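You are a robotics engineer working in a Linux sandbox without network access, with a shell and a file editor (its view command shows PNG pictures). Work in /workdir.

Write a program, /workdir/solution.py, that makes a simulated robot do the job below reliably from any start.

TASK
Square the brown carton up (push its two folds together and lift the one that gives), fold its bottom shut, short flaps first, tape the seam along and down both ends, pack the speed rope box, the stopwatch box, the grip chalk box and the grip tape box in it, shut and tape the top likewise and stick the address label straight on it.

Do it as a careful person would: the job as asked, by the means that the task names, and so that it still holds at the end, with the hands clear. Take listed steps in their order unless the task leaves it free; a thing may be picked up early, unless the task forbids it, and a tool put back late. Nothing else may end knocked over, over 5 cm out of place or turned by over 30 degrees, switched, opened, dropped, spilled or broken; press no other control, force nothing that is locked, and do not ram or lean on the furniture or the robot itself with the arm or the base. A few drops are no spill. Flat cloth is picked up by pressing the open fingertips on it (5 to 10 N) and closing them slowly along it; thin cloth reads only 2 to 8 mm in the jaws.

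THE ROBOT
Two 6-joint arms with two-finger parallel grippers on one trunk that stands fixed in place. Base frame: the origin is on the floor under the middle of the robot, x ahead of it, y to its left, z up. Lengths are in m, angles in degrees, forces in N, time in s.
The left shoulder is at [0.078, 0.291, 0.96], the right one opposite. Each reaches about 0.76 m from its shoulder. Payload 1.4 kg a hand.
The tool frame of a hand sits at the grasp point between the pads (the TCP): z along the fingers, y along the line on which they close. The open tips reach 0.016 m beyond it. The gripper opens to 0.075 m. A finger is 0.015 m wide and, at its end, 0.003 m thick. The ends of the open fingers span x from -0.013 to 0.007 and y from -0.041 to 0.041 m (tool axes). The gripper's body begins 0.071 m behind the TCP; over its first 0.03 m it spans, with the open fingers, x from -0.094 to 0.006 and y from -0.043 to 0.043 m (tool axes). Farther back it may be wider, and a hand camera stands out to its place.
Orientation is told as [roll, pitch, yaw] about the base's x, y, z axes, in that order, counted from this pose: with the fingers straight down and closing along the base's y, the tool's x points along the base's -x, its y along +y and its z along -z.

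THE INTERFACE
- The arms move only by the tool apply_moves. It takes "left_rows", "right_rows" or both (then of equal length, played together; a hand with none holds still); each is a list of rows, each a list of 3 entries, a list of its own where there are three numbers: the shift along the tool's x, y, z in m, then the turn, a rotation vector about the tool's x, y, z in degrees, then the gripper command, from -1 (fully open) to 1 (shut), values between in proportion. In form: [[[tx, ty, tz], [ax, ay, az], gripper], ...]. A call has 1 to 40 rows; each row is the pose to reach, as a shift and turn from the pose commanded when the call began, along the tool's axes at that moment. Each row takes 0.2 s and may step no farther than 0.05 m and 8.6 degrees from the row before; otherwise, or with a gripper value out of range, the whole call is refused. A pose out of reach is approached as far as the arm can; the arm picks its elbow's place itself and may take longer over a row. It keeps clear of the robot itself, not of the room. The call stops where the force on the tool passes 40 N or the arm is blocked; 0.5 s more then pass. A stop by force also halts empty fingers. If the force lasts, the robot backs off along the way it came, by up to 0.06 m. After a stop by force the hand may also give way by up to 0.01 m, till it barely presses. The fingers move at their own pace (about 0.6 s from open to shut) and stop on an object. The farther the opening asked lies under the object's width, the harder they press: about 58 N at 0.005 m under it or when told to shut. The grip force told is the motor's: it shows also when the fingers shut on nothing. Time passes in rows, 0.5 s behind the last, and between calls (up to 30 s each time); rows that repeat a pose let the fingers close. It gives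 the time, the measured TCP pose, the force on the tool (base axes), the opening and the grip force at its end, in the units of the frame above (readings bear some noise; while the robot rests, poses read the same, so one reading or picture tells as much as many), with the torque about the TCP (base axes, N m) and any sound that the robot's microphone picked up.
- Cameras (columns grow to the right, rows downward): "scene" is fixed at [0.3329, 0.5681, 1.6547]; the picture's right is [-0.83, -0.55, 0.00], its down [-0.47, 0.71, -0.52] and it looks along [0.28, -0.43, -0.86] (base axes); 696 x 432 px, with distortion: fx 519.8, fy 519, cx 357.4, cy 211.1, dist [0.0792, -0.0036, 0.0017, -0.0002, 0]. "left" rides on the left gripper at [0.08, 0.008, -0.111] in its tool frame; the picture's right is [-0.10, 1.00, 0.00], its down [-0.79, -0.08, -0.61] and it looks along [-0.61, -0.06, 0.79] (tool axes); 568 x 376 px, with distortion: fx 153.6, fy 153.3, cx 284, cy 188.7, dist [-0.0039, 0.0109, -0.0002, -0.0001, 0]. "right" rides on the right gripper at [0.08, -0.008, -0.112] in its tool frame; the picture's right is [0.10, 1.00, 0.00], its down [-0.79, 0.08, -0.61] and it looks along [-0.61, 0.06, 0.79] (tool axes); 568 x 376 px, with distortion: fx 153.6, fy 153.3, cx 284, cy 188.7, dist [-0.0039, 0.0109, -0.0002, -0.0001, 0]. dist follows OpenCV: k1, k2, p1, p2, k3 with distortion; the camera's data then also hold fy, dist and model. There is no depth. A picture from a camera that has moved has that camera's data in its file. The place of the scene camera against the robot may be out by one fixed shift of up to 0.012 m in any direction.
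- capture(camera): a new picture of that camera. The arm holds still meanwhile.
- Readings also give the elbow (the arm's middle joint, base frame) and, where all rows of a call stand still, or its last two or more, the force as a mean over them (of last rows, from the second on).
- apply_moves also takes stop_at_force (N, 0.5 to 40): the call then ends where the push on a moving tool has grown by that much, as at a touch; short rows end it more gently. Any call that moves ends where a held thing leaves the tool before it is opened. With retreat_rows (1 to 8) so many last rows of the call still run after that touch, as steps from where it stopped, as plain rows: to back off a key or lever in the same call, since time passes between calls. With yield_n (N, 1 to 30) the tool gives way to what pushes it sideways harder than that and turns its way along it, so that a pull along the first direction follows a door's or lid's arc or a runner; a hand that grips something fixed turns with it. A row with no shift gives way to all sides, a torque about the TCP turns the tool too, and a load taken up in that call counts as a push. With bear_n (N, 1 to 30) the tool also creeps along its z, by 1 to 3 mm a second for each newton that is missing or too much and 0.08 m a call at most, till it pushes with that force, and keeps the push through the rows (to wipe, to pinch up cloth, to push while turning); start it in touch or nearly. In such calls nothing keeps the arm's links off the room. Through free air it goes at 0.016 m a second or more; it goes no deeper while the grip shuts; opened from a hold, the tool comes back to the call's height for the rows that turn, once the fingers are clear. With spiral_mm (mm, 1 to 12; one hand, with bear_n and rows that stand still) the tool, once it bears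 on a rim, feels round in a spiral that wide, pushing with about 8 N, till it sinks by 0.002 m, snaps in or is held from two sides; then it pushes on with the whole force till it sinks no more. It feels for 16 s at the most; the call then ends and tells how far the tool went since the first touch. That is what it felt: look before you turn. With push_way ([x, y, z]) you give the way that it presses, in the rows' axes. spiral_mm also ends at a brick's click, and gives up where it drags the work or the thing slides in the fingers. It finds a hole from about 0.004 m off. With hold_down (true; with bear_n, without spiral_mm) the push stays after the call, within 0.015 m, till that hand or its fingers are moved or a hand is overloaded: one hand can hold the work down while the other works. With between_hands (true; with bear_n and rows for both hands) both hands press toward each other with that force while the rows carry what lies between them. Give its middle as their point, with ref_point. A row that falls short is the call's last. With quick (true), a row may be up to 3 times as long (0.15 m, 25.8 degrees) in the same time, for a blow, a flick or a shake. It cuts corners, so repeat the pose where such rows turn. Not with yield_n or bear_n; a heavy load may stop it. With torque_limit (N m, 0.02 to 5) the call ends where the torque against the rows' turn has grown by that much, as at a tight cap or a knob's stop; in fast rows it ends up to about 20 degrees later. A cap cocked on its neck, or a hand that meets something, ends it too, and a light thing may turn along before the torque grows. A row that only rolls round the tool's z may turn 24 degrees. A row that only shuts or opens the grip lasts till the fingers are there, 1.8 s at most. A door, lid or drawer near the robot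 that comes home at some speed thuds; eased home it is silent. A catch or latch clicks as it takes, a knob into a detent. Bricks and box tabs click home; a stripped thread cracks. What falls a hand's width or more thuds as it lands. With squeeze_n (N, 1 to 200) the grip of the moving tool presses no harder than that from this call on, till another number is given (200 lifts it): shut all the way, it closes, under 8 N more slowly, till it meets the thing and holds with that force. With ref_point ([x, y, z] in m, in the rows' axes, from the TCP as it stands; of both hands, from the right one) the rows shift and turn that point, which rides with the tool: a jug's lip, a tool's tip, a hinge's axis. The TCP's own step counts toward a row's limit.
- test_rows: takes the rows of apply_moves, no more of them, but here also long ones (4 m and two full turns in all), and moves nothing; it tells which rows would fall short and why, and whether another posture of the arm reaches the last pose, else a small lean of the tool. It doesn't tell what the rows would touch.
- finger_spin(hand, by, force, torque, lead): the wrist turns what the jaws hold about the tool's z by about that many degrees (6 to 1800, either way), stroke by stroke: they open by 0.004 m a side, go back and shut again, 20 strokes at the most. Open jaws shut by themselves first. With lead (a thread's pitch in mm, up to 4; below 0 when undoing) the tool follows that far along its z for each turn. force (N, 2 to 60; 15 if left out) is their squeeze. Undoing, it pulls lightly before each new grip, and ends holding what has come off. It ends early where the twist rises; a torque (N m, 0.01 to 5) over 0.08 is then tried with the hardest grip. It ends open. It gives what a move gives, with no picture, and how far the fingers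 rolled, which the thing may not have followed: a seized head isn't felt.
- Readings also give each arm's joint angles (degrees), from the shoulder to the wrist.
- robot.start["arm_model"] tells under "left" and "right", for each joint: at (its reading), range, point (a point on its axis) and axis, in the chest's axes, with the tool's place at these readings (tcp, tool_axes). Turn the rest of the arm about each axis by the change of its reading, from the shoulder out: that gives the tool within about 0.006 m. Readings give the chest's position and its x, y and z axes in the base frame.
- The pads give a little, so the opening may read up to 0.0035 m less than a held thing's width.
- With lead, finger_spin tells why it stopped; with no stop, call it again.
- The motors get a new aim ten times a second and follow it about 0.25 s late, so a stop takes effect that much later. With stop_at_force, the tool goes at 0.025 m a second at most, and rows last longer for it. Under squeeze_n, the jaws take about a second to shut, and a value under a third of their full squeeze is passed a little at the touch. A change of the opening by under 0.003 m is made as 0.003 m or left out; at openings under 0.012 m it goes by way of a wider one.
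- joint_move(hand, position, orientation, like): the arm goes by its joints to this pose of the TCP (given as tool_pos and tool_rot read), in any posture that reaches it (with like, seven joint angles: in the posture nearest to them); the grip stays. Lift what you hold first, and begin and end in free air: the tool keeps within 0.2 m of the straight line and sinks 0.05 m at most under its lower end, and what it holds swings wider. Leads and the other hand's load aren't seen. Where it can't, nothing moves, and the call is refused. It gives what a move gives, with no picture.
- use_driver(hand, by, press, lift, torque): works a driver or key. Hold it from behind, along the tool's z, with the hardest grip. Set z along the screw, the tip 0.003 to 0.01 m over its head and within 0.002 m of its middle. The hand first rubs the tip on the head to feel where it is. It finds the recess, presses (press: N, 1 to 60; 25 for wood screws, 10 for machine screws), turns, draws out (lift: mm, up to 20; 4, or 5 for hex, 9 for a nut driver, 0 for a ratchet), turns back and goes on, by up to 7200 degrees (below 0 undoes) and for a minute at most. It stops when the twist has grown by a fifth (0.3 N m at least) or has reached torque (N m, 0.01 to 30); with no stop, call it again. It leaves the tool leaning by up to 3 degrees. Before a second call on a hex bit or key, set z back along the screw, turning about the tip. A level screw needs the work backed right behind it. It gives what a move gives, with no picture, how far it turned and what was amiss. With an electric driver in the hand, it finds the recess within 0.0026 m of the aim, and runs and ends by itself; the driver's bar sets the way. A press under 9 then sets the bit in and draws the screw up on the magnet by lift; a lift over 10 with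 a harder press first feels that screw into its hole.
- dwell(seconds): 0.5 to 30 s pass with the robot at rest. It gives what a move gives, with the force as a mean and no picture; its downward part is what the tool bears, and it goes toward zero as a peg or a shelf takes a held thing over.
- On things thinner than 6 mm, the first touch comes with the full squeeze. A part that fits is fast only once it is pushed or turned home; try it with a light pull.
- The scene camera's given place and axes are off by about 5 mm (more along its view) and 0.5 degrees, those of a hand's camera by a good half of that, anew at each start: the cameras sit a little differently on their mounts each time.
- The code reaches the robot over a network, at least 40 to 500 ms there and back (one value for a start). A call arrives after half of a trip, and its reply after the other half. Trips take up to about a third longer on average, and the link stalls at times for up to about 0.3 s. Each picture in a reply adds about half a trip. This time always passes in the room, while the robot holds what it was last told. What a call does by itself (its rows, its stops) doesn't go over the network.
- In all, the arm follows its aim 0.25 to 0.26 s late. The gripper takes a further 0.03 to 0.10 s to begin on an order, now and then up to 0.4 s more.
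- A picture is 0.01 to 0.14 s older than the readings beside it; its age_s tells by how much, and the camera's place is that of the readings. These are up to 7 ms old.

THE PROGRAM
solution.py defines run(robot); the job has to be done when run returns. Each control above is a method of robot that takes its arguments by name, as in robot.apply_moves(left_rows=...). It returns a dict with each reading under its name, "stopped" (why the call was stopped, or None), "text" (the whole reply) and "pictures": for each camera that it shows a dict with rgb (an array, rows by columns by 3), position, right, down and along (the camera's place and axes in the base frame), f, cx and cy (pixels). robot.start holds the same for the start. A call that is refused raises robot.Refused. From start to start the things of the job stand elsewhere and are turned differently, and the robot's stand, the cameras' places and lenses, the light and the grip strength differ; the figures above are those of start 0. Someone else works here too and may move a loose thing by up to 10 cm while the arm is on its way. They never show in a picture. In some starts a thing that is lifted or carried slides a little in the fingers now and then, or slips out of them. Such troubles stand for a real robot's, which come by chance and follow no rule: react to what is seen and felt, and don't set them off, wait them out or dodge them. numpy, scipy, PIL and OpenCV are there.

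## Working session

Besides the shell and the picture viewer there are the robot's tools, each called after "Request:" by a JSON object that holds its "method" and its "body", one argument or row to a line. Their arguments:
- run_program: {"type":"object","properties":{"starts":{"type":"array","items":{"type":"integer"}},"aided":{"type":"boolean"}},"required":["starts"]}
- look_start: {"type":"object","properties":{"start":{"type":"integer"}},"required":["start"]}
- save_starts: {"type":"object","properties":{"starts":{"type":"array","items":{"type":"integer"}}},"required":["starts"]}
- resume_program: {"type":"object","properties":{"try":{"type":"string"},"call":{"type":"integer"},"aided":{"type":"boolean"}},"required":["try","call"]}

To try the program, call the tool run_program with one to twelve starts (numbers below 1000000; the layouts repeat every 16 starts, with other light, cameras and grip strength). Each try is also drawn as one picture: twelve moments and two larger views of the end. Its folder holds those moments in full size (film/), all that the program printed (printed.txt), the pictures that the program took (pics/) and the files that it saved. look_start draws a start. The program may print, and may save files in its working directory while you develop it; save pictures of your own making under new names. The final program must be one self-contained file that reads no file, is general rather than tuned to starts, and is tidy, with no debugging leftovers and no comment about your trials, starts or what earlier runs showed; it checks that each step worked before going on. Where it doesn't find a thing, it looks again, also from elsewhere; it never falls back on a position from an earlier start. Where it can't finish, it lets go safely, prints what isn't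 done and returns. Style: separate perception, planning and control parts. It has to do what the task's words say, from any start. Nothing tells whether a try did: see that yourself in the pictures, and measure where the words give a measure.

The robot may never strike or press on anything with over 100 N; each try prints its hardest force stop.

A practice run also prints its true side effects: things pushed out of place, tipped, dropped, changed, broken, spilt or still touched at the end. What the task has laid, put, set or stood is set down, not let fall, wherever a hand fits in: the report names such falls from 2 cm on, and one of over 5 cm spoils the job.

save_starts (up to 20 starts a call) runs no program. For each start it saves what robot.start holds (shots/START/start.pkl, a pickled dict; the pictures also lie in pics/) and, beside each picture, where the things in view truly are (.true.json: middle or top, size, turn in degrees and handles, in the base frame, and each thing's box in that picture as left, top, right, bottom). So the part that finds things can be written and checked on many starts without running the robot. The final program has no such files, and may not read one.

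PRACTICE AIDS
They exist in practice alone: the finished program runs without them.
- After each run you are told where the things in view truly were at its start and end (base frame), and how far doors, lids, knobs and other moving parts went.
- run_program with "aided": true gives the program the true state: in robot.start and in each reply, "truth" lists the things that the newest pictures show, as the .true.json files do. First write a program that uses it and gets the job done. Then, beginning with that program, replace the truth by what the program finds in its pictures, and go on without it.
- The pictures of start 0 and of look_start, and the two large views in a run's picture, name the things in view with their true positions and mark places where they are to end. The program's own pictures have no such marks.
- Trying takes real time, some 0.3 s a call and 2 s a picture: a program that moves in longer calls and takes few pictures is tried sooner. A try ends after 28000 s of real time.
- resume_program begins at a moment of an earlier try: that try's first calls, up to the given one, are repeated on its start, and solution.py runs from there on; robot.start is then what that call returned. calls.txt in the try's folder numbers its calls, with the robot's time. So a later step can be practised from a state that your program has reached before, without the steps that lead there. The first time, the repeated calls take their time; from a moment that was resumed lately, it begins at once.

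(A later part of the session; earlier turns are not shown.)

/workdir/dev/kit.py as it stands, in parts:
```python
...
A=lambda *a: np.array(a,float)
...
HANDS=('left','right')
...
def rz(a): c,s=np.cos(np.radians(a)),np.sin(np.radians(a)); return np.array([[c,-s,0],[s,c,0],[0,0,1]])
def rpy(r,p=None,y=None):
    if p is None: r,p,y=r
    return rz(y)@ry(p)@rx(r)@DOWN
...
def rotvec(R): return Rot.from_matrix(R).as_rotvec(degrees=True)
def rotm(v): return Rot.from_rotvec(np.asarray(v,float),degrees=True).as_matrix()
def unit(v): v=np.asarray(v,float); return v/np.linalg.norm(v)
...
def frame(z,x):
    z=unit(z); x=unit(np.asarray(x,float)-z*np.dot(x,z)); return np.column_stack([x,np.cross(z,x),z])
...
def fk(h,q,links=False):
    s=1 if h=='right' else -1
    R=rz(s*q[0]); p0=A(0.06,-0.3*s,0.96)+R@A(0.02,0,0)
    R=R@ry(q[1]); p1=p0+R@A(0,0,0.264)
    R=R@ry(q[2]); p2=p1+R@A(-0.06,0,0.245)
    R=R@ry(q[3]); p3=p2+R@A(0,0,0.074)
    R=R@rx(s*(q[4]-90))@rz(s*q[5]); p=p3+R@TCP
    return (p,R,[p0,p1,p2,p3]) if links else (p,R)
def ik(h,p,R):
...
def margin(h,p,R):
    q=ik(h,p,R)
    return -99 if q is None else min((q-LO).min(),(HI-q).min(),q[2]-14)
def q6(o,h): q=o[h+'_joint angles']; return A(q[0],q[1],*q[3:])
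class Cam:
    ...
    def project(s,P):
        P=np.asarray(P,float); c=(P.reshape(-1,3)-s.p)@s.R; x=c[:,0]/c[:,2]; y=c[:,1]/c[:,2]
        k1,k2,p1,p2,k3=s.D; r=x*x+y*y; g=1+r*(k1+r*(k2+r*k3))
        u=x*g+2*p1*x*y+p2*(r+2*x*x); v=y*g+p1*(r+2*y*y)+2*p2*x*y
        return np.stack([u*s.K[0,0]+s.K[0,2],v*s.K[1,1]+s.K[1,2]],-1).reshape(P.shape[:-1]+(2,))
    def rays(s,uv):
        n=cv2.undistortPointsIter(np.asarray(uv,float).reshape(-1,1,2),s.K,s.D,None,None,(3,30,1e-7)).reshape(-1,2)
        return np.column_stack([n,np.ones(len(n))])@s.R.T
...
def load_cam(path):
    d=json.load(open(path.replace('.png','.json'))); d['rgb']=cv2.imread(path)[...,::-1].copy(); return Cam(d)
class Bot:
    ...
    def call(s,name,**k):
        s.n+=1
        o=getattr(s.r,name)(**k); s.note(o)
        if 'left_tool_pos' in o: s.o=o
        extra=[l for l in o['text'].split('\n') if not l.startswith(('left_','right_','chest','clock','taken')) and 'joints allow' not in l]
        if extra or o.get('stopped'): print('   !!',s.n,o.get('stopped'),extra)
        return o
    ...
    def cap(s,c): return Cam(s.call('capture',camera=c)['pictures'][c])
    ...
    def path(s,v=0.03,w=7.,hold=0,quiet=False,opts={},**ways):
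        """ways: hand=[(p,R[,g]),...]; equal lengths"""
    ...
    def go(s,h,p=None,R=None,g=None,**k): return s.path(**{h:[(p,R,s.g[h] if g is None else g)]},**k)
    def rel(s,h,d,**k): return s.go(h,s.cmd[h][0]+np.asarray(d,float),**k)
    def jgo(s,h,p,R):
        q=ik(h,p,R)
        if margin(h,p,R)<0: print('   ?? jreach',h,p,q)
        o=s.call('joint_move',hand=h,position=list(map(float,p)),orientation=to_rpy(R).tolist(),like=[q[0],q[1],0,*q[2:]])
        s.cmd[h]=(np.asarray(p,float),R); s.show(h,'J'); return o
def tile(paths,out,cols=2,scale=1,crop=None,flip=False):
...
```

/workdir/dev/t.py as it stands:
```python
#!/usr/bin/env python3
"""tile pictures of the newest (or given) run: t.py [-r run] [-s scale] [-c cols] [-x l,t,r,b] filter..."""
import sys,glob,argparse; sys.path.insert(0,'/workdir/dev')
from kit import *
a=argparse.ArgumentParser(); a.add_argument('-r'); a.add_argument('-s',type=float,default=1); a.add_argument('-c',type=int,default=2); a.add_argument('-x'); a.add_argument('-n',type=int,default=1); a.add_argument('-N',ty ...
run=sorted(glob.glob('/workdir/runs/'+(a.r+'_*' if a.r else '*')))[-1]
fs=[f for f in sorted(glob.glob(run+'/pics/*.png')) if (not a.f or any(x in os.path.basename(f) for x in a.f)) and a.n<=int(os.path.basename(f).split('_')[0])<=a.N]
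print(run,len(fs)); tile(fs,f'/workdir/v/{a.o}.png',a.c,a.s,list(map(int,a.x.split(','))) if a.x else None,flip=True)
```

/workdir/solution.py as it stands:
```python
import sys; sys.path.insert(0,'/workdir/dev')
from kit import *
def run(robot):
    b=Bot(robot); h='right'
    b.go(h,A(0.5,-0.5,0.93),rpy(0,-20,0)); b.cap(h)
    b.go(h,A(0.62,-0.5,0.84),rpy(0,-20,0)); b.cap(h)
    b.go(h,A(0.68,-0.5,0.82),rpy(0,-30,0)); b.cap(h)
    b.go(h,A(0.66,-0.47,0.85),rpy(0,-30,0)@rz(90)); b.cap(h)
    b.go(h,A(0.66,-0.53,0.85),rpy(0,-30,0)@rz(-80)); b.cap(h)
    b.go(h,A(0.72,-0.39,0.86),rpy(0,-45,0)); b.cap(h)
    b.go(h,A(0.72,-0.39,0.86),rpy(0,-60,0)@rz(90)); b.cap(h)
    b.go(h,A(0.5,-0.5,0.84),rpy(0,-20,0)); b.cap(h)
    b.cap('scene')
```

View /workdir/v/a.png

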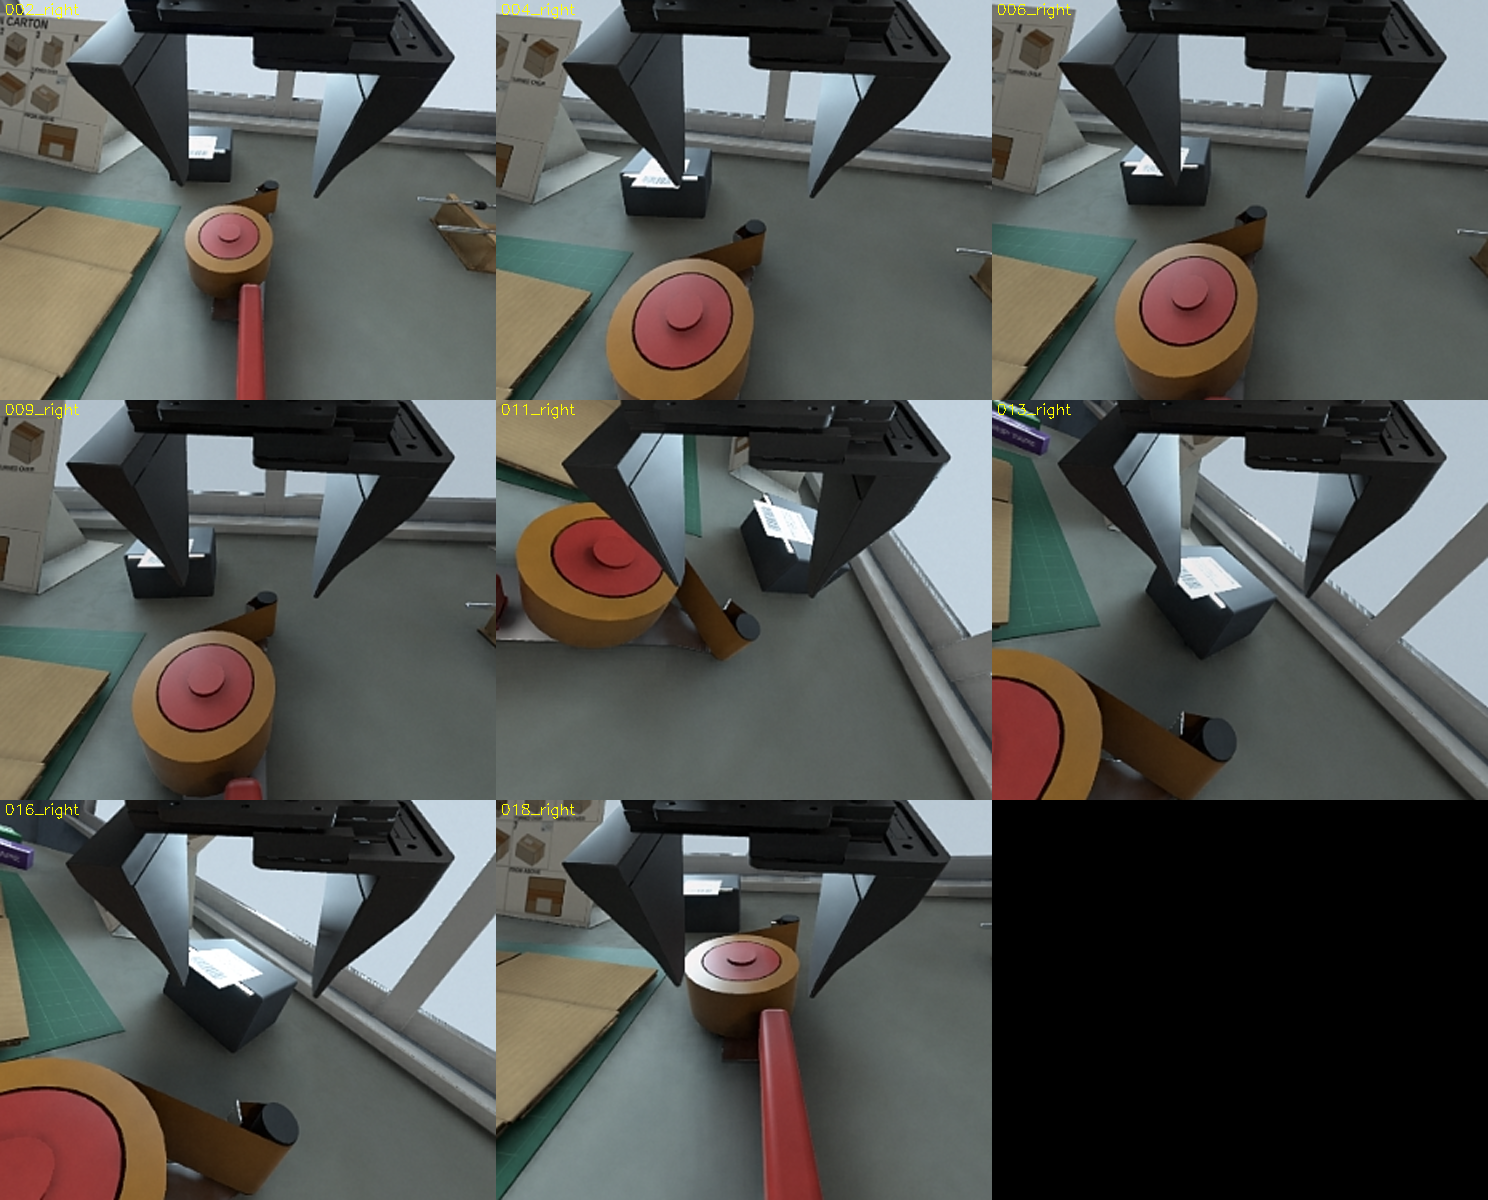

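```bash
cd /workdir; cat > dev/e1.py <<'E'
import sys; sys.path.insert(0,'/workdir/dev')
from kit import *
def camat(h,c,look,roll):
    """tool pose for camera position c looking at point look"""
    best=None
    s=1 if h=='right' else -1
    Rc=np.column_stack([unit([0.1*s,1,0]),unit([-0.79,0.08*s,-0.61]),unit([-0.61,0.06*s,0.79])]); u,_,v=np.linalg.svd(Rc); Rc=u@v
    for r in range(-180,180,10):
        Rw=frame(A(*look)-c,A(0.01,1,0.02))@rz(r); R=Rw@Rc.T; p=c-R@A(0.08,-0.008*s,-0.112)
        m=margin(h,p,R)
        if m>3 and p[2]>0.80 and (best is None or min(m,15)+p[2]*50>best[0]): best=(min(m,15)+p[2]*50,p,R)
    return best
def run(robot):
    b=Bot(robot); h='right'
    b.go(h,A(0.4,-0.42,0.95),rpy(0,-20,0)); b.go('left',A(0.3,0.45,0.98),rpy(0,0,0))
    g=b.truth['red tape gun']; print(g)
    c=A(*g['centre']); R=rz(g['yaw'])
    roller=c+R@A(0.14,-0.04,0)
    for d in ([0,0,0.11],[-0.03,0.02,0.10],[-0.01,0.07,0.07],[0.02,0.09,0.06],[-0.02,-0.08,0.07],[-0.14,0.03,0.16],[-0.2,-0.1,0.1],[-0.2,0.14,0.1]):
        tgt=roller if d[0]>-0.1 else c
        r=camat(h,roller+R@A(*d),tgt,0)
        if r is None: print('no',d); continue
        b.rel(h,[0,0,0.04],quiet=True); b.jgo(h,r[1],r[2]); b.cap(h)
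    b.go(h,A(0.4,-0.45,0.95),rpy(0,-20,0))
    rng=np.random.default_rng(0); log=[]
    for i in range(60):
        w={}
        for h in HANDS:
            s=1 if h=='left' else -1
            while True:
                if i%3==0:
                    p=A(rng.uniform(0.3,0.6),s*rng.uniform(0.12,0.3),rng.uniform(0.86,1.0)); R=rpy(rng.uniform(-25,25),rng.uniform(-45,0),rng.uniform(-40,40))
                else:
                    k=0.03 if i%3==1 else 0.008
                    p=b.cmd[h][0]+rng.normal(0,k,3); R=b.cmd[h][1]@rotm(rng.normal(0,k*200,3))
                if p[2]>0.85 and p[1]*s>0.1 and p[0]<0.62 and all(margin(h,b.cmd[h][0]+(p-b.cmd[h][0])*t,b.cmd[h][1]@rotm(t*rotvec(b.cmd[h][1].T@R)))>3 for t in np.linspace(0.1,1,10)): break
            w[h]=[(p,R)]
        o=b.path(quiet=True,**w)
        e={'o':{k:v for k,v in o.items() if k not in('pictures','truth')},'cmd':dict(b.cmd)}
        if i%3==2:
            e['o2']={k:v for k,v in b.call('dwell',seconds=1.0).items() if k not in('pictures','truth')}
        if i%3!=1:
            e['cams']={h:b.cap(h) for h in HANDS}
        log.append(e)
    pickle.dump((log,b.truth),open('log.pkl','wb'))
E
cp dev/e1.py solution.py
```

```text
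(no output)
```

Request:
{"method": "run_program", "body": {
  "starts": [9],
  "aided": true
}}

```text
start 9: the program ran to its end; ended at 159 s after 163 calls; force stops 0; side effects: none; picture: runs/005_start9/film.png
truly, at the start (base frame, m): brown carton middle [0.385, 0.005, 0.724], turned -90.0 degrees; speed rope box middle [0.447, 0.346, 0.738], turned 101.0 degrees; brown carton inside top [0.343, 0.005, 0.8], turned -90.0 degrees; stopwatch box middle [0.315, 0.2, 0.734], turned 3.0 degrees; grip chalk box middle [0.476, 0.181, 0.738], turned 15.0 degrees; grip tape box middle [0.598, 0.126, 0.737], turned -85.0 degrees; address label middle [0.586, -0.26, 0.795], turned -90.0 degrees; red tape gun middle [0.414, -0.426, 0.749], turned 10.0 degrees; brown carton left bottom flap middle [0.303, 0.03, 0.73], turned to 0.0 degrees (shut 90.0, open 0.0); brown carton left wall middle [0.385, 0.03, 0.73], turned to 2.0 degrees (shut 90.0, open 0.0); brown carton front bottom flap middle [0.299, 0.005, 0.724], turned to 0.0 degrees (shut 90.0, open 0.0); brown carton left top flap middle [0.467, 0.03, 0.73], turned to 0.0 degrees (shut 90.0, open 0.0); brown carton front top flap middle [0.471, 0.005, 0.724], turned to 0.0 degrees (shut 90.0, open 0.0); brown carton right bottom flap middle [0.303, -0.17, 0.726], turned to -0.0 degrees (shut 90.0, open 0.0); game ball middle [0.305, -0.715, 0.733], turned 90.0 degrees; brown carton right wall middle [0.385, -0.17, 0.726], turned to 2.0 degrees (shut 90.0, open 0.0)
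truly, at the end (base frame, m): brown carton middle [0.385, 0.005, 0.724], turned -90.0 degrees; speed rope box middle [0.447, 0.346, 0.738], turned 101.0 degrees; brown carton inside top [0.343, 0.005, 0.8], turned -90.0 degrees; stopwatch box middle [0.315, 0.2, 0.734], turned 3.0 degrees; grip chalk box middle [0.476, 0.181, 0.738], turned 15.0 degrees; grip tape box middle [0.598, 0.126, 0.737], turned -85.0 degrees; address label middle [0.586, -0.26, 0.795], turned -90.0 degrees; brown carton back wall middle [0.385, -0.145, 0.733], turned to 178.0 degrees (shut 90.0, open 0.0); brown carton back top flap middle [0.471, -0.145, 0.733], turned to 0.0 degrees (shut 90.0, open 0.0); brown carton back bottom flap middle [0.299, -0.145, 0.733], turned to 0.0 degrees (shut 90.0, open 0.0); brown carton front top flap middle [0.471, 0.005, 0.724], turned to 0.0 degrees (shut 90.0, open 0.0); brown carton left wall middle [0.385, 0.03, 0.73], turned to 2.0 degrees (shut 90.0, open 0.0); label feeder middle [0.626, -0.26, 0.757], turned -90.0 degrees; brown carton left top flap middle [0.467, 0.03, 0.73], turned to 0.0 degrees (shut 90.0, open 0.0); brown carton front bottom flap middle [0.299, 0.005, 0.724], turned to 0.0 degrees (shut 90.0, open 0.0); red tape gun middle [0.414, -0.426, 0.749], turned 10.0 degrees
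truly, parts that move: brown carton left bottom flap turns from 90 (shut) to 0 (open) degrees: 0 at the start, 0 to 0 on the way, 0 at the end; brown carton left wall turns from 90 (shut) to 0 (open) degrees: 2 at the start, 2 to 2 on the way, 2 at the end; brown carton front bottom flap turns from 90 (shut) to 0 (open) degrees: 0 at the start, 0 to 0 on the way, 0 at the end; brown carton left top flap turns from 90 (shut) to 0 (open) degrees: 0 at the start, 0 to 0 on the way, 0 at the end; brown carton front top flap turns from 90 (shut) to 0 (open) degrees: 0 at the start, 0 to 0 on the way, 0 at the end; brown carton right bottom flap turns from 90 (shut) to 0 (open) degrees: -0 at the start, -0 to -0 on the way, -0 at the end; brown carton right wall turns from 90 (shut) to 0 (open) degrees: 2 at the start, 2 to 2 on the way, 2 at the end; brown carton back wall turns from 90 (shut) to 0 (open) degrees: 178 at the start, 178 to 178 on the way, 178 at the end
1 t=1.8  r [ 0.3974 -0.425   0.9591] [ -1. -20.   0.] err [-2.6 -5.   9.1] [-1.   0.1  0. ] F [0.6, -2.3, 2.8] w 0.0751 q [-21.  11.  98.  53.  84. -20.]
2 t=4.1  l [0.2994 0.4479 0.9795] [ 1. -1.  2.] err [-0.6 -2.1 -0.5] [ 1.1 -0.7  1.7] F [-4.8, -2.9, -3.7] w 0.0751 q [-27.  10.  94.  75.  91. -26.]
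{'name': 'red tape gun', 'centre': [0.414, -0.426, 0.749], 'size': [0.307, 0.125, 0.058], 'yaw': 10.0, 'tilt': 0, 'foot_top_z': [0.72, 0.778], 'handles': [[0.325, -0.459, 0.749]]}
no [0, 0, 0.11]
no [-0.03, 0.02, 0.1]
no [-0.01, 0.07, 0.07]
no [0.02, 0.09, 0.06]
no [-0.02, -0.08, 0.07]
no [-0.14, 0.03, 0.16]
no [-0.2, -0.1, 0.1]
no [-0.2, 0.14, 0.1]
3 t=5.0  r [ 0.3944 -0.4481  0.9487] [ -0. -19.  -1.] err [-5.6  1.9 -1.3] [-0.4  0.6 -1.5] F [-5.7, 3.2, -3.5] w 0.0751 q [-25.  13.  97.  52.  83. -22.]
```

```bash
cd /workdir; dev/t.py -s 1.6 -c 3 -x 130,60,440,310 -N 28 right
```

```text
/workdir/runs/005_start9 5
```

View /workdir/v/a.png

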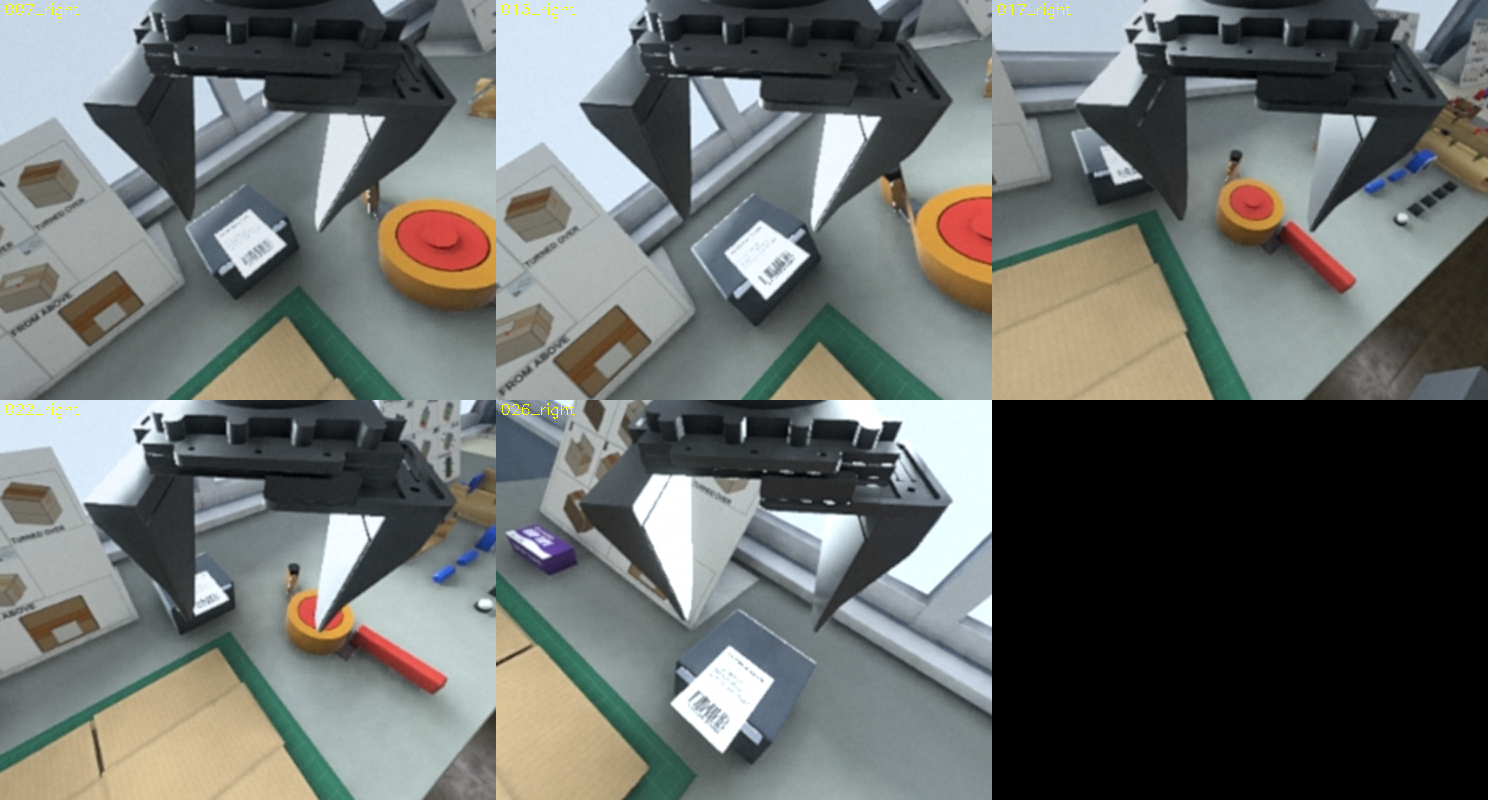

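```bash
cd /workdir; cat > dev/an1.py <<'E'
import sys; sys.path.insert(0,'/workdir/dev')
from kit import *
log,truth=pickle.load(open('runs/005_start9/log.pkl','rb'))
def jac(h,q):
    p,R=fk(h,q); J=np.zeros((6,6))
    for i in range(6):
        d=q.copy(); d[i]+=1e-3; p2,R2=fk(h,d); J[:3,i]=(p2-p)/np.radians(1e-3); J[3:,i]=rotvec(R2@R.T)/1e-3
    return J
for h in HANDS:
    E=[];D=[];T=[];DM=[];Q=[]
    prev=None
    for e in log:
        o=e['o']; qc=ik(h,*e['cmd'][h]); qm=ik(h,A(*o[h+'_tool_pos']),rpy(o[h+'_tool_rot']))
        if prev is not None:
            E.append(qc-qm);D.append(qc-prev[0]);DM.append(qm-prev[1]);T.append(jac(h,qm).T@np.r_[o[h+'_ft_force'],o[h+'_moment']]);Q.append(qm)
        prev=(qc,qm)
        if 'o2' in e: 
            dd=q6(e['o2'],h)-q6(o,h)
            if abs(dd).max()>0.15: print('creep',dd)
    E,D,T,DM=map(np.array,(E,D,T,DM))
    print(h)
    for j in range(6):
        pos=DM[:,j]>0.5; neg=DM[:,j]<-0.5; st=abs(DM[:,j])<0.15
        k=np.polyfit(np.radians(E[:,j]),T[:,j],1)
        print(j,'pos %.2f±%.2f (%d) neg %.2f±%.2f (%d) stuck n=%d range %.2f %.2f  k=%.1f b=%.2f res %.2f'%(E[pos,j].mean(),E[pos,j].std(),pos.sum(),E[neg,j].mean(),E[neg,j].std(),neg.sum(),st.sum(),E[st,j].min() if st.any() else 0,E[st,j].max() if st.any() else 0,*k,np.std(T[:,j]-np.polyval(k,np.radians(E[:,j])))))
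    if h=='right':
        for i in range(24): print(np.round(D[i],1),np.round(DM[i],1),np.round(E[i],1))
E
python3 dev/an1.py
```

```text
creep [-0.1 -0.4  0.3 -0.8 -0.2 -0.2]
creep [ 0.   0.1 -0.1  0.8  0.6  0. ]
creep [ 0.  -0.1  0.1 -0.5 -0.4 -1.7]
creep [-0.1 -0.2  0.1  0.  -0.4 -0.1]
creep [ 0.1  0.   0.  -0.9  0.5 -0.1]
creep [ 0.   0.  -0.2  0.   0.1  0. ]
creep [-0.1  0.   0.1 -0.8 -0.4  0. ]
creep [-0.2 -1.3  0.1 -3.  -0.1 -0.7]
creep [ 0.   0.  -0.1  0.  -0.2  0. ]
creep [-0.1  0.1  0.   0.7 -0.6 -0.4]
creep [-0.1  0.2  0.   0.7 -0.1 -0.5]
creep [ 0.  -0.1  0.2 -1.   0.  -0.1]
creep [ 0.   0.   0.  -0.5 -0.2  0. ]
creep [ 0.   0.3 -0.2  1.2  0.   0. ]
creep [0.1 0.  0.  0.  0.7 0.4]
creep [ 0.1  0.   0.1 -0.6  0.  -0.5]
creep [ 0.1  0.1 -0.1  0.4  0.   0. ]
left
0 pos 0.40±0.11 (22) neg -0.48±0.17 (26) stuck n=6 range -0.19 0.33  k=-55.2 b=-0.07 res 0.49
1 pos 1.27±0.36 (20) neg -1.11±0.81 (22) stuck n=10 range -0.96 1.54  k=22.6 b=0.29 res 0.55
2 pos 0.77±0.22 (26) neg -1.32±0.39 (29) stuck n=2 range -1.23 0.01  k=-101.0 b=-0.26 res 0.63
3 pos 1.47±0.76 (27) neg -1.50±1.07 (30) stuck n=0 range 0.00 0.00  k=23.5 b=0.25 res 1.25
4 pos 1.13±0.54 (24) neg -1.02±0.30 (28) stuck n=0 range 0.00 0.00  k=3.2 b=0.02 res 0.23
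5 pos 1.10±0.38 (19) neg -1.19±0.59 (31) stuck n=4 range -1.15 0.83  k=-3.0 b=0.00 res 0.13
creep [0.  0.  0.  0.  0.4 0.4]
creep [ 0.   0.   0.  -0.1  0.   0.2]
creep [ 0.2 -0.1  0.  -0.5  0.   0.4]
creep [ 0.   0.   0.1 -0.7  0.5  0. ]
creep [-0.1  0.   0.   0.4 -0.2  0. ]
creep [ 0.   0.   0.1 -0.5  0.2  0. ]
creep [ 0.1 -0.3  0.4 -0.6  0.   0. ]
creep [ 0.   0.5 -1.   1.7  0.1  0.1]
creep [ 0.2  0.   0.   0.   0.1 -0.6]
creep [ 0.   0.1  0.   0.4  0.  -0.2]
creep [ 0.   0.3 -0.3  0.8 -0.2 -0.5]
creep [ 0.   0.2 -0.1  0.6 -0.1 -0.1]
creep [ 0.  -0.1  0.  -0.6 -0.4  0.1]
creep [ 0.   0.   0.1 -0.5 -0.1 -0.5]
creep [ 0.   0.   0.   0.   0.  -0.6]
creep [ 0.1  0.1  0.3 -0.7  0.3  0.2]
creep [-0.1  0.  -0.1 -0.3  0.  -0.3]
right
0 pos 0.49±0.10 (22) neg -0.33±0.12 (21) stuck n=5 range -0.14 0.59  k=-35.5 b=-0.06 res 0.41
1 pos 1.07±0.37 (18) neg -1.17±0.73 (28) stuck n=10 range -1.11 0.92  k=30.7 b=0.17 res 0.64
2 pos 0.90±0.50 (28) neg -1.18±0.68 (22) stuck n=6 range -1.15 1.37  k=-103.6 b=-0.13 res 0.70
3 pos 1.37±0.90 (21) neg -1.26±0.76 (33) stuck n=3 range -1.60 0.22  k=33.6 b=0.10 res 1.25
4 pos 1.11±0.77 (23) neg -0.96±0.45 (25) stuck n=3 range -0.73 0.42  k=-1.2 b=0.04 res 0.16
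5 pos 1.07±0.85 (30) neg -0.94±0.46 (23) stuck n=2 range 0.36 0.54  k=-2.4 b=-0.02 res 0.11
[ -0.6   2.4   3.9 -11.9  -2.8   2.1] [ -0.2   2.4   1.6 -11.1  -2.4   3.1] [-0.   1.   1.  -1.7 -1.1  1. ]
[ 0.8 -2.1  1.   1.1  3.5  3.2] [ 0.2 -0.1  1.1 -0.7  1.3  2.9] [ 0.6 -1.   0.9  0.1  1.1  1.2]
[  9.7 -13.3   1.9  42.2  24.6   0.9] [  9.8 -13.    1.6  41.1  24.4   1.4] [ 0.5 -1.2  1.1  1.2  1.3  0.8]
[ 0.6  2.6 -8.5 -3.5 -9.4  3.3] [ 0.5  0.4 -6.5 -1.4 -7.5  3.2] [ 0.6  0.9 -0.8 -0.9 -0.6  0.9]
[ 2.7 -0.1 -0.3 -0.6  0.   0.9] [ 2.9 -0.1  0.1 -0.9 -0.2  1. ] [ 0.4  0.9 -1.1 -0.6 -0.4  0.8]
[ -3.   46.  -58.2   3.6   4.4 -74.3] [ -2.3  47.  -60.8   2.9   3.4 -72. ] [-0.4 -0.1  1.5  0.   0.6 -1.6]
[ -1.3 -21.   40.8 -22.9  -8.6   0.1] [ -1.3 -19.4  41.1 -20.6  -6.8  -1.1] [-0.4 -1.7  1.3 -2.3 -1.2 -0.4]
[ 1.8 -4.1  6.  -1.6  1.4  2.4] [ 0.7 -4.1  6.6 -2.8 -0.5  1. ] [ 0.7 -1.7  0.7 -1.1  0.7  1. ]
[  6.2 -32.1  30.   -9.2  -8.2  48.6] [  6.4 -32.9  29.5  -9.   -6.8  47.1] [ 0.6 -0.9  1.2 -1.4 -0.8  2.5]
[  4.1  -1.4  13.6 -19.8  12.9   2.2] [  4.1  -1.2  13.9 -18.6  10.5   4.2] [ 0.5 -1.1  0.8 -2.6  1.7  0.5]
[ 3.  -2.1  2.7 -3.5  2.6 -0.1] [ 3.  -2.1  2.6 -4.6  2.9  0.1] [ 0.5 -1.   0.9 -1.5  1.3  0.4]
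[-13.7   7.5  -2.4  19.3 -20.2 -55.3] [-12.9   5.7  -0.3  17.2 -18.1 -54. ] [-0.4  0.7 -1.2  0.7 -0.8 -1. ]
[  7.6  -6.   15.9 -19.8  18.2  -4.5] [  6.6  -4.   13.8 -16.7  15.7  -4.4] [ 0.6 -1.2  0.9 -2.4  1.8 -1.1]
[-2.5  1.6 -1.2  2.3 -1.9  0.5] [-1.4 -0.2  0.  -0.9  0.6 -0.4] [-0.4  0.6 -0.3  0.8 -0.8 -0.2]
[-14.7 -13.6 -14.   26.8 -30.5   7.9] [-14.8 -12.2 -13.2  26.1 -29.5   6.7] [-0.3 -0.8 -1.1  1.5 -1.8  1. ]
[  3.   -6.6  12.3 -15.4  -3.    1.9] [  2.3  -6.7  10.4 -12.9  -3.6   2.5] [ 0.4 -0.7  0.8 -0.9 -1.2  0.4]
[ 0.2 -0.2  2.1 -2.2  2.5 -0.3] [-0.  -0.   1.8 -1.7  0.3 -0.2] [ 0.6 -0.9  1.  -1.4  0.9  0.3]
[ 20.8  53.8 -65.2  43.3  45.7  30.8] [ 20.9  51.8 -62.7  38.8  44.8  29.4] [ 0.5  1.1 -1.4  3.1  1.8  1.7]
[-0.9 -4.3  6.9 -4.3  2.6 -4.2] [-0.3 -1.3  4.9 -0.1  3.3 -1.4] [-0.1 -1.9  0.6 -1.1  1.2 -1.1]
[ 0.8 -3.   3.5 -2.1 -0.7  0.7] [ 0.3 -3.3  3.4 -2.3  0.4 -0.4] [ 0.5 -1.6  0.7 -0.9  0.1  0. ]
[  4.9  11.  -14.8  -0.7   5.3   6.2] [  4.8   8.  -12.6  -1.2   4.2   5.5] [ 0.5  1.3 -1.5 -0.4  1.2  0.7]
[ -4.1   9.3 -15.9   2.4  -9.   -5.5] [ -3.6   9.2 -16.    1.1  -6.8  -3.9] [-0.   1.4 -1.4  0.9 -1.  -0.9]
[ -0.7   6.9 -12.    6.3   0.1   1.3] [ -0.2   6.5 -11.1   4.9  -0.4  -0.1] [-0.5  1.8 -2.3  2.4 -0.5  0.5]
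[-13.  -23.4  52.8 -37.3  -4.5   7.8] [-13.3 -19.7  49.6 -33.2  -4.1   7.5] [-0.3 -1.9  0.9 -1.8 -0.9  0.8]
```

```bash
cd /workdir; cat > dev/an2.py <<'E'
import sys; sys.path.insert(0,'/workdir/dev')
from kit import *
def ortho(cam,x0,x1,y0,y1,z,res=0.001):
    xs=np.arange(x1,x0,-res); ys=np.arange(y1,y0,-res); Y,X=np.meshgrid(ys,xs)
    P=np.stack([X,Y,np.full_like(X,z)],-1); uv=cam.project(P).astype(np.float32)
    d=((P-cam.p)@cam.R); uv[(d[...,2]<0.3*np.linalg.norm(d,axis=-1))]=-9
    return cv2.remap(cam.rgb,uv[...,0],uv[...,1],cv2.INTER_CUBIC)
if __name__=='__main__':
    log,truth=pickle.load(open('runs/005_start9/log.pkl','rb'))
    ims=[ortho(load_cam('shots/9/pics/000_scene.png'),0.2,0.7,-0.4,0.3,0.722,0.0014)[...,::-1]]
    for e in [e for e in log if 'cams' in e][:8:2]:
        for h in HANDS: ims.append(ortho(e['cams'][h],0.2,0.7,-0.4,0.3,0.722,0.0014)[...,::-1])
    ims=[np.ascontiguousarray(i) for i in ims]
    for im in ims:
        cv2.rectangle(im,(int((0.3-0.105)/0.0014),int((0.7-0.508)/0.0014)),(int((0.3+0.245)/0.0014),int((0.7-0.262)/0.0014)),(255,0,255),1)
    tile(ims,'v/a.png',3)
E
python3 dev/an2.py
```

```text
(no output)
```

View /workdir/v/a.png

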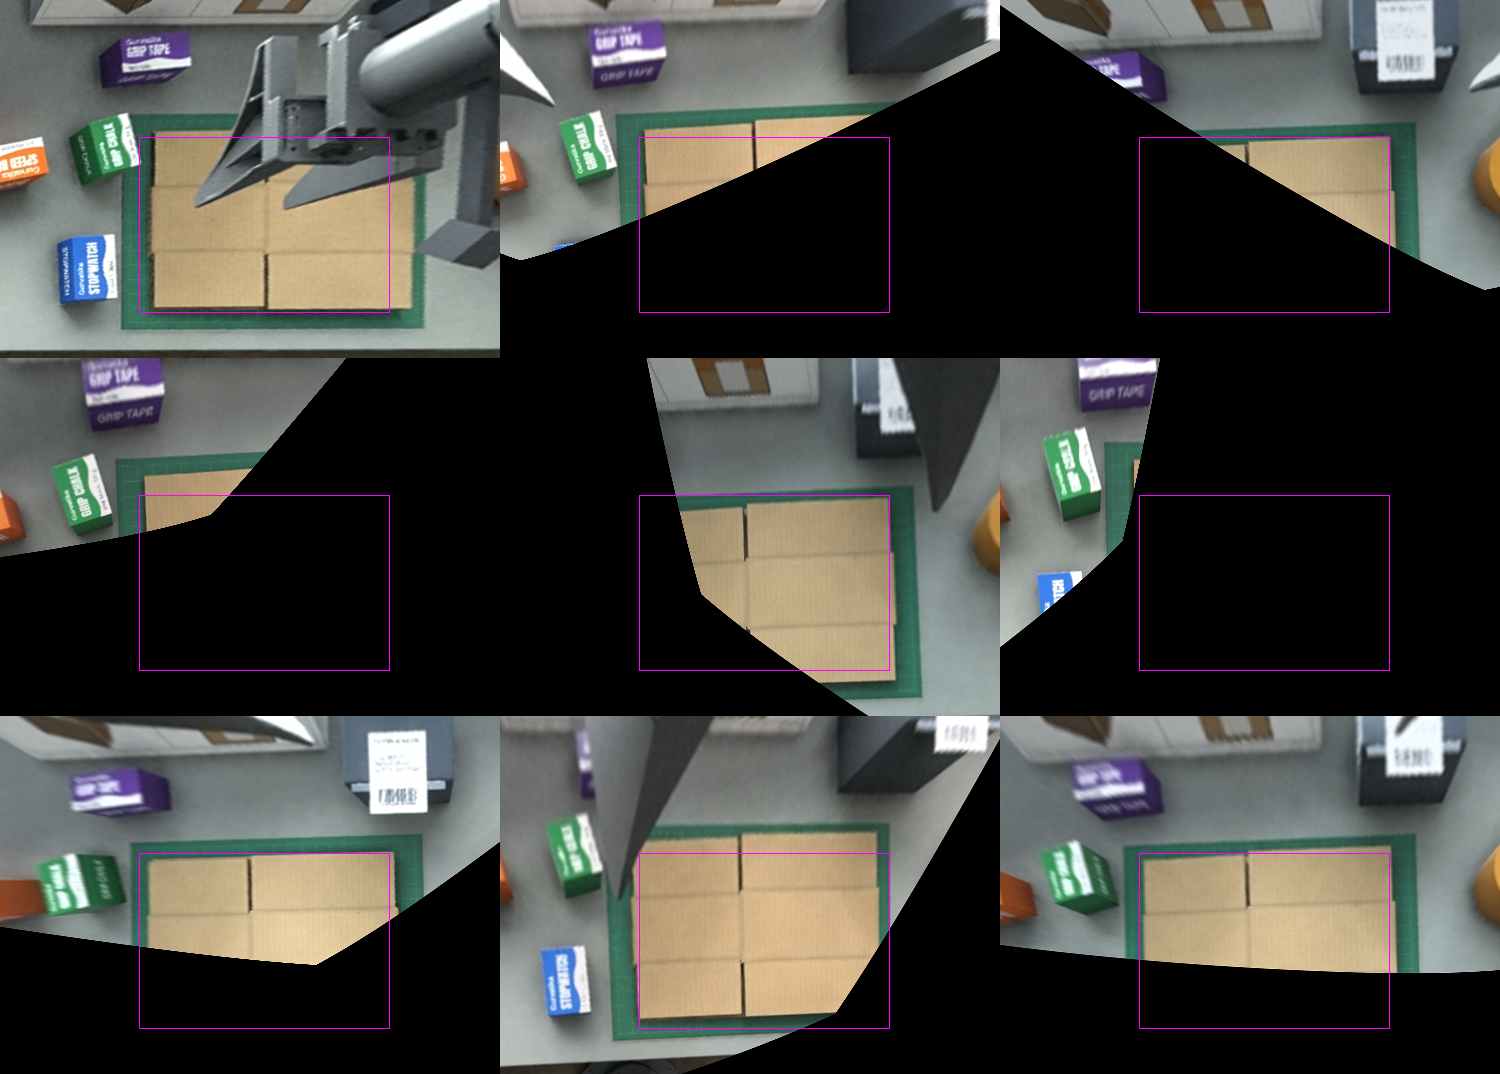

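```bash
cd /workdir; cat > dev/an3.py <<'E'
import sys; sys.path.insert(0,'/workdir/dev')
from kit import *
from scipy.optimize import least_squares
from scipy.sparse import lil_matrix
import scipy.sparse as sp, scipy.sparse.linalg as spl
run=sys.argv[1]
log,truth=pickle.load(open(run+'/log.pkl','rb'))
V=[(h,e) for e in log if 'cams' in e for h in e['cams']]
cams=[e['cams'][h] for h,e in V]
sift=cv2.SIFT_create(2500,contrastThreshold=0.02)
masks={}
for h in HANDS:
    st=np.stack([cv2.cvtColor(c.rgb,cv2.COLOR_RGB2GRAY) for c,(hh,e) in zip(cams,V) if hh==h])
    m=np.full(st.shape[1:],255,np.uint8)
    cv2.fillPoly(m,[np.array([[238,168],[250,168],[262,255],[322,255],[326,168],[340,168],[410,260],[400,376],[190,376],[170,260]] if h=='left' else [[240,168],[254,168],[268,255],[322,255],[326,172],[340,172],[410,255],[390,376],[190,376],[165,260]])],0)
    masks[h]=m
F=[]
for c,(h,e) in zip(cams,V):
    g=cv2.resize(cv2.cvtColor(c.rgb,cv2.COLOR_RGB2GRAY),None,fx=2,fy=2,interpolation=cv2.INTER_CUBIC)
    k,d=sift.detectAndCompute(g,cv2.resize(masks[h],None,fx=2,fy=2))
    uv=(np.array([x.pt for x in k])-0.25-0.5)/2; r=c.rays(uv)@c.R
    d=np.sqrt(d/d.sum(1,keepdims=True))
    F.append((r/np.linalg.norm(r,axis=1,keepdims=True),d.astype(np.float32)))
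par={}
def find(a):
    while par.setdefault(a,a)!=a: par[a]=par[par[a]]; a=par[a]
    return a
for i in range(len(V)):
    for j in range(i):
        if cams[i].R[:,2]@cams[j].R[:,2]<0.6: continue
        S=F[i][1]@F[j][1].T; b=S.argmax(1); s=np.sort(S,1)[:,-2:]; ok=(np.sqrt(np.maximum(2-2*s[:,1],0))<0.72*np.sqrt(2-2*s[:,0]))&(S.argmax(0)[b]==np.arange(len(b)))
        a=np.where(ok)[0]; b=b[a]
        if len(a)<12: continue
        x=F[i][0][a]; y=F[j][0][b]
        E,m=cv2.findEssentialMat(x[:,:2]/x[:,2:],y[:,:2]/y[:,2:],np.eye(3),cv2.RANSAC,0.999,0.006)
        if m is None or m.sum()<12: continue
        for u,v in zip(a[m[:,0]>0],b[m[:,0]>0]): par[find((i,u))]=find((j,v))
tr={}
for k in list(par): tr.setdefault(find(k),[]).append(k)
tr=[t for t in tr.values() if len(t)>=3 and len({i for i,_ in t})==len(t)]
X=[];ob=[]
for t in tr:
    D=np.array([cams[i].R@F[i][0][u] for i,u in t]); C=np.array([cams[i].p for i,u in t])
    if np.linalg.norm(C-C.mean(0),axis=1).max()<0.04: continue
    M=np.eye(3)-D[:,:,None]*D[:,None,:]; x=np.linalg.solve(M.sum(0),np.einsum('nij,nj->i',M,C))
    d=x-C; n=np.linalg.norm(d,axis=1)
    if n.max()>2.5 or (np.einsum('ij,ij->i',d,D)/n).min()<0.99: continue
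    ob+=[(i,len(X),*F[i][0][u]) for i,u in t]; X.append(x)
X=np.array(X);ob=np.array(ob);ci=ob[:,0].astype(int);pi=ob[:,1].astype(int);ray=ob[:,2:]
print(len(X),len(ob),np.bincount(ci))
P0=np.array([c.p for c in cams]);R0=np.array([c.R for c in cams]);P=P0.copy();R=R0.copy();n=len(cams)
def skew(v): 
    S=np.zeros(v.shape[:-1]+(3,3)); S[...,0,1]=-v[...,2];S[...,0,2]=v[...,1];S[...,1,0]=v[...,2];S[...,1,2]=-v[...,0];S[...,2,0]=-v[...,1];S[...,2,1]=v[...,0]; return S
for it in range(40):
    d=X[pi]-P[ci]; L=np.linalg.norm(d,axis=1,keepdims=True); u=d/L; w=np.einsum('nij,nj->ni',R[ci],ray); r=(u-w)*154
    sc=max(0.5,5*0.8**it); e=np.linalg.norm(r,axis=1); wt=1/np.sqrt(1+(e/sc)**2)/0.4
    JX=(np.eye(3)-u[:,:,None]*u[:,None,:])/L[:,:,None]*154; JR=skew(w)*154
    blk=np.concatenate([-JX,JR,JX],2)*wt[:,None,None]
    col=np.concatenate([6*ci[:,None]+np.arange(6),6*n+3*pi[:,None]+np.arange(3)],1)
    J=sp.csr_matrix((blk.ravel(),(np.repeat(np.arange(3*len(ob)),9),np.repeat(col[:,None,:],3,1).ravel())),shape=(3*len(ob),6*n+3*len(X)))
    pr=np.r_[np.tile([1/0.01**2]*3+[1/0.05**2]*3,n),np.full(3*len(X),10.)]
    r0=np.r_[np.hstack([P-P0,Rot.from_matrix(R@R0.transpose(0,2,1)).as_rotvec()]).ravel(),np.zeros(3*len(X))]
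    dx=spl.spsolve((J.T@J+sp.diags(pr)).tocsc(),-(J.T@(r*wt[:,None]).ravel()+pr*r0))
    dc=dx[:6*n].reshape(-1,6); P+=dc[:,:3]; R=Rot.from_rotvec(dc[:,3:]).as_matrix()@R; X+=dx[6*n:].reshape(-1,3)
print('median px',np.median(e))
cnt=np.bincount(ci[e<1],minlength=n)
pickle.dump((V,P,R,cnt,X),open(run+'/ba.pkl','wb'))
for k in range(0,n)[:24]: print(V[k][0],cnt[k],np.round((P[k]-P0[k])*1e3,1),np.round(rotvec(R[k]@R0[k].T),1),np.round(q6(V[k][1]['o'],V[k][0])))
E
time python3 dev/an3.py runs/005_start9
```

```text
2159 13281 [201 300 240 273 228 105 229 195 145  60 130  83 100 174 121 165 134  51 168  32 204 111 221 113 175 133 150 136 130 140 137 111 162 261 133 223 111 141 159 123 262 105 285  72 177  83 213  65 148
 227 158 201 185 155 201 129 147  79 144  79 170 116 199  99 159 334 134 345 200 121 225 134 209 185 165 195 201 297 191 279]
median px 0.18848152113437305
left 183 [-4.5  5.   1.9] [-1.4 -0.  -2.2] [ 8. 30. 97. 33. 78. 40.]
right 281 [ 6.7 -2.2  3.9] [ 0.8 -1.  -0.6] [-2. 22. 90. 49. 79. 37.]
left 222 [-5.1  1.9  0.1] [-1.2 -0.5 -2.3] [  3.  29. 105.  18.  71.  37.]
right 257 [ 6.5 -2.9  5.4] [ 1.  -0.9 -0.4] [-2. 24. 93. 37. 78. 43.]
left 209 [-3.3  2.2  2.7] [-0.6  2.9 -1.8] [ 26.  28.  88.  45. 123.  36.]
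right 91 [ 9.  -1.9 -3.5] [ 0.6 -2.  -1. ] [  8.  12.  95.  78. 102.  44.]
left 209 [-4.1  1.4  0.5] [ 0.   2.9 -2. ] [ 28.  14. 103.  36. 128.  36.]
right 181 [ 6.9 -2.2 -1.3] [ 0.4 -1.4 -0.8] [11. 12. 88. 76. 94. 48.]
left 133 [ -5.7 -10.9   3.5] [-1.7  3.7 -0.5] [ 26.   1. 105.  81. 133.  73.]
right 55 [ 1.7  4.6 -0.1] [ 1.  -1.  -0.3] [  9.  59.  27.  78.  98. -24.]
left 118 [ -6.5 -12.4   4.3] [-1.8  3.7 -0.5] [ 27. -15. 121.  81. 132.  73.]
right 74 [1.  0.9 0.4] [ 0.8 -1.1 -0.6] [  8.  36.  75.  55.  90. -24.]
left 89 [-1.3 -3.2  2.8] [-2.2  0.9 -1.5] [ 18.   9. 109.  62.  92.  42.]
right 146 [ 3.6 -1.5  1.3] [ 0.7 -0.8 -0.5] [ 15.   3. 104.  46.  84.  23.]
left 105 [-1.   0.5  2. ] [-2.9  0.1 -1.2] [11. 20. 86. 75. 88. 30.]
right 140 [ 3.2 -2.1  1.6] [ 1.1 -0.9 -0.1] [ 22.  -1. 121.  23.  97.  27.]
left 117 [1.8 4.6 2.9] [-1.   3.  -1.6] [ 32.  41.  53.  76. 117.  20.]
right 46 [ 1.9 -0.1  1.3] [ 0.5 -1.2 -0.4] [  9.   5. 121.  40.  79. -27.]
left 155 [-0.1  1.3  1.3] [-1.4  2.3 -2.2] [ 22.  31.  77.  58. 111.   5.]
right 30 [ 2.7 -0.5 -0.2] [ 0.7 -1.4 -0.1] [ 14.   1. 134.  22.  95. -31.]
left 188 [-7.6 -4.7  2.2] [-1.5  1.4 -2.6] [  4.   3. 105.  51. 104.  29.]
right 98 [ 3.  -1.8  0.8] [ 0.8 -0.8 -0.1] [ -1. -12. 121.  48.  66. -25.]
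left 205 [-8.8 -7.1  0.9] [-1.7  1.  -2.8] [ -8.  -2. 120.  35. 105.  22.]
right 94 [ 3.4 -2.8  1.8] [ 0.9 -0.7 -0.1] [  2. -18. 134.  34.  62. -22.]
real	5m26.967s
user	6m11.936s
sys	0m9.725s
```

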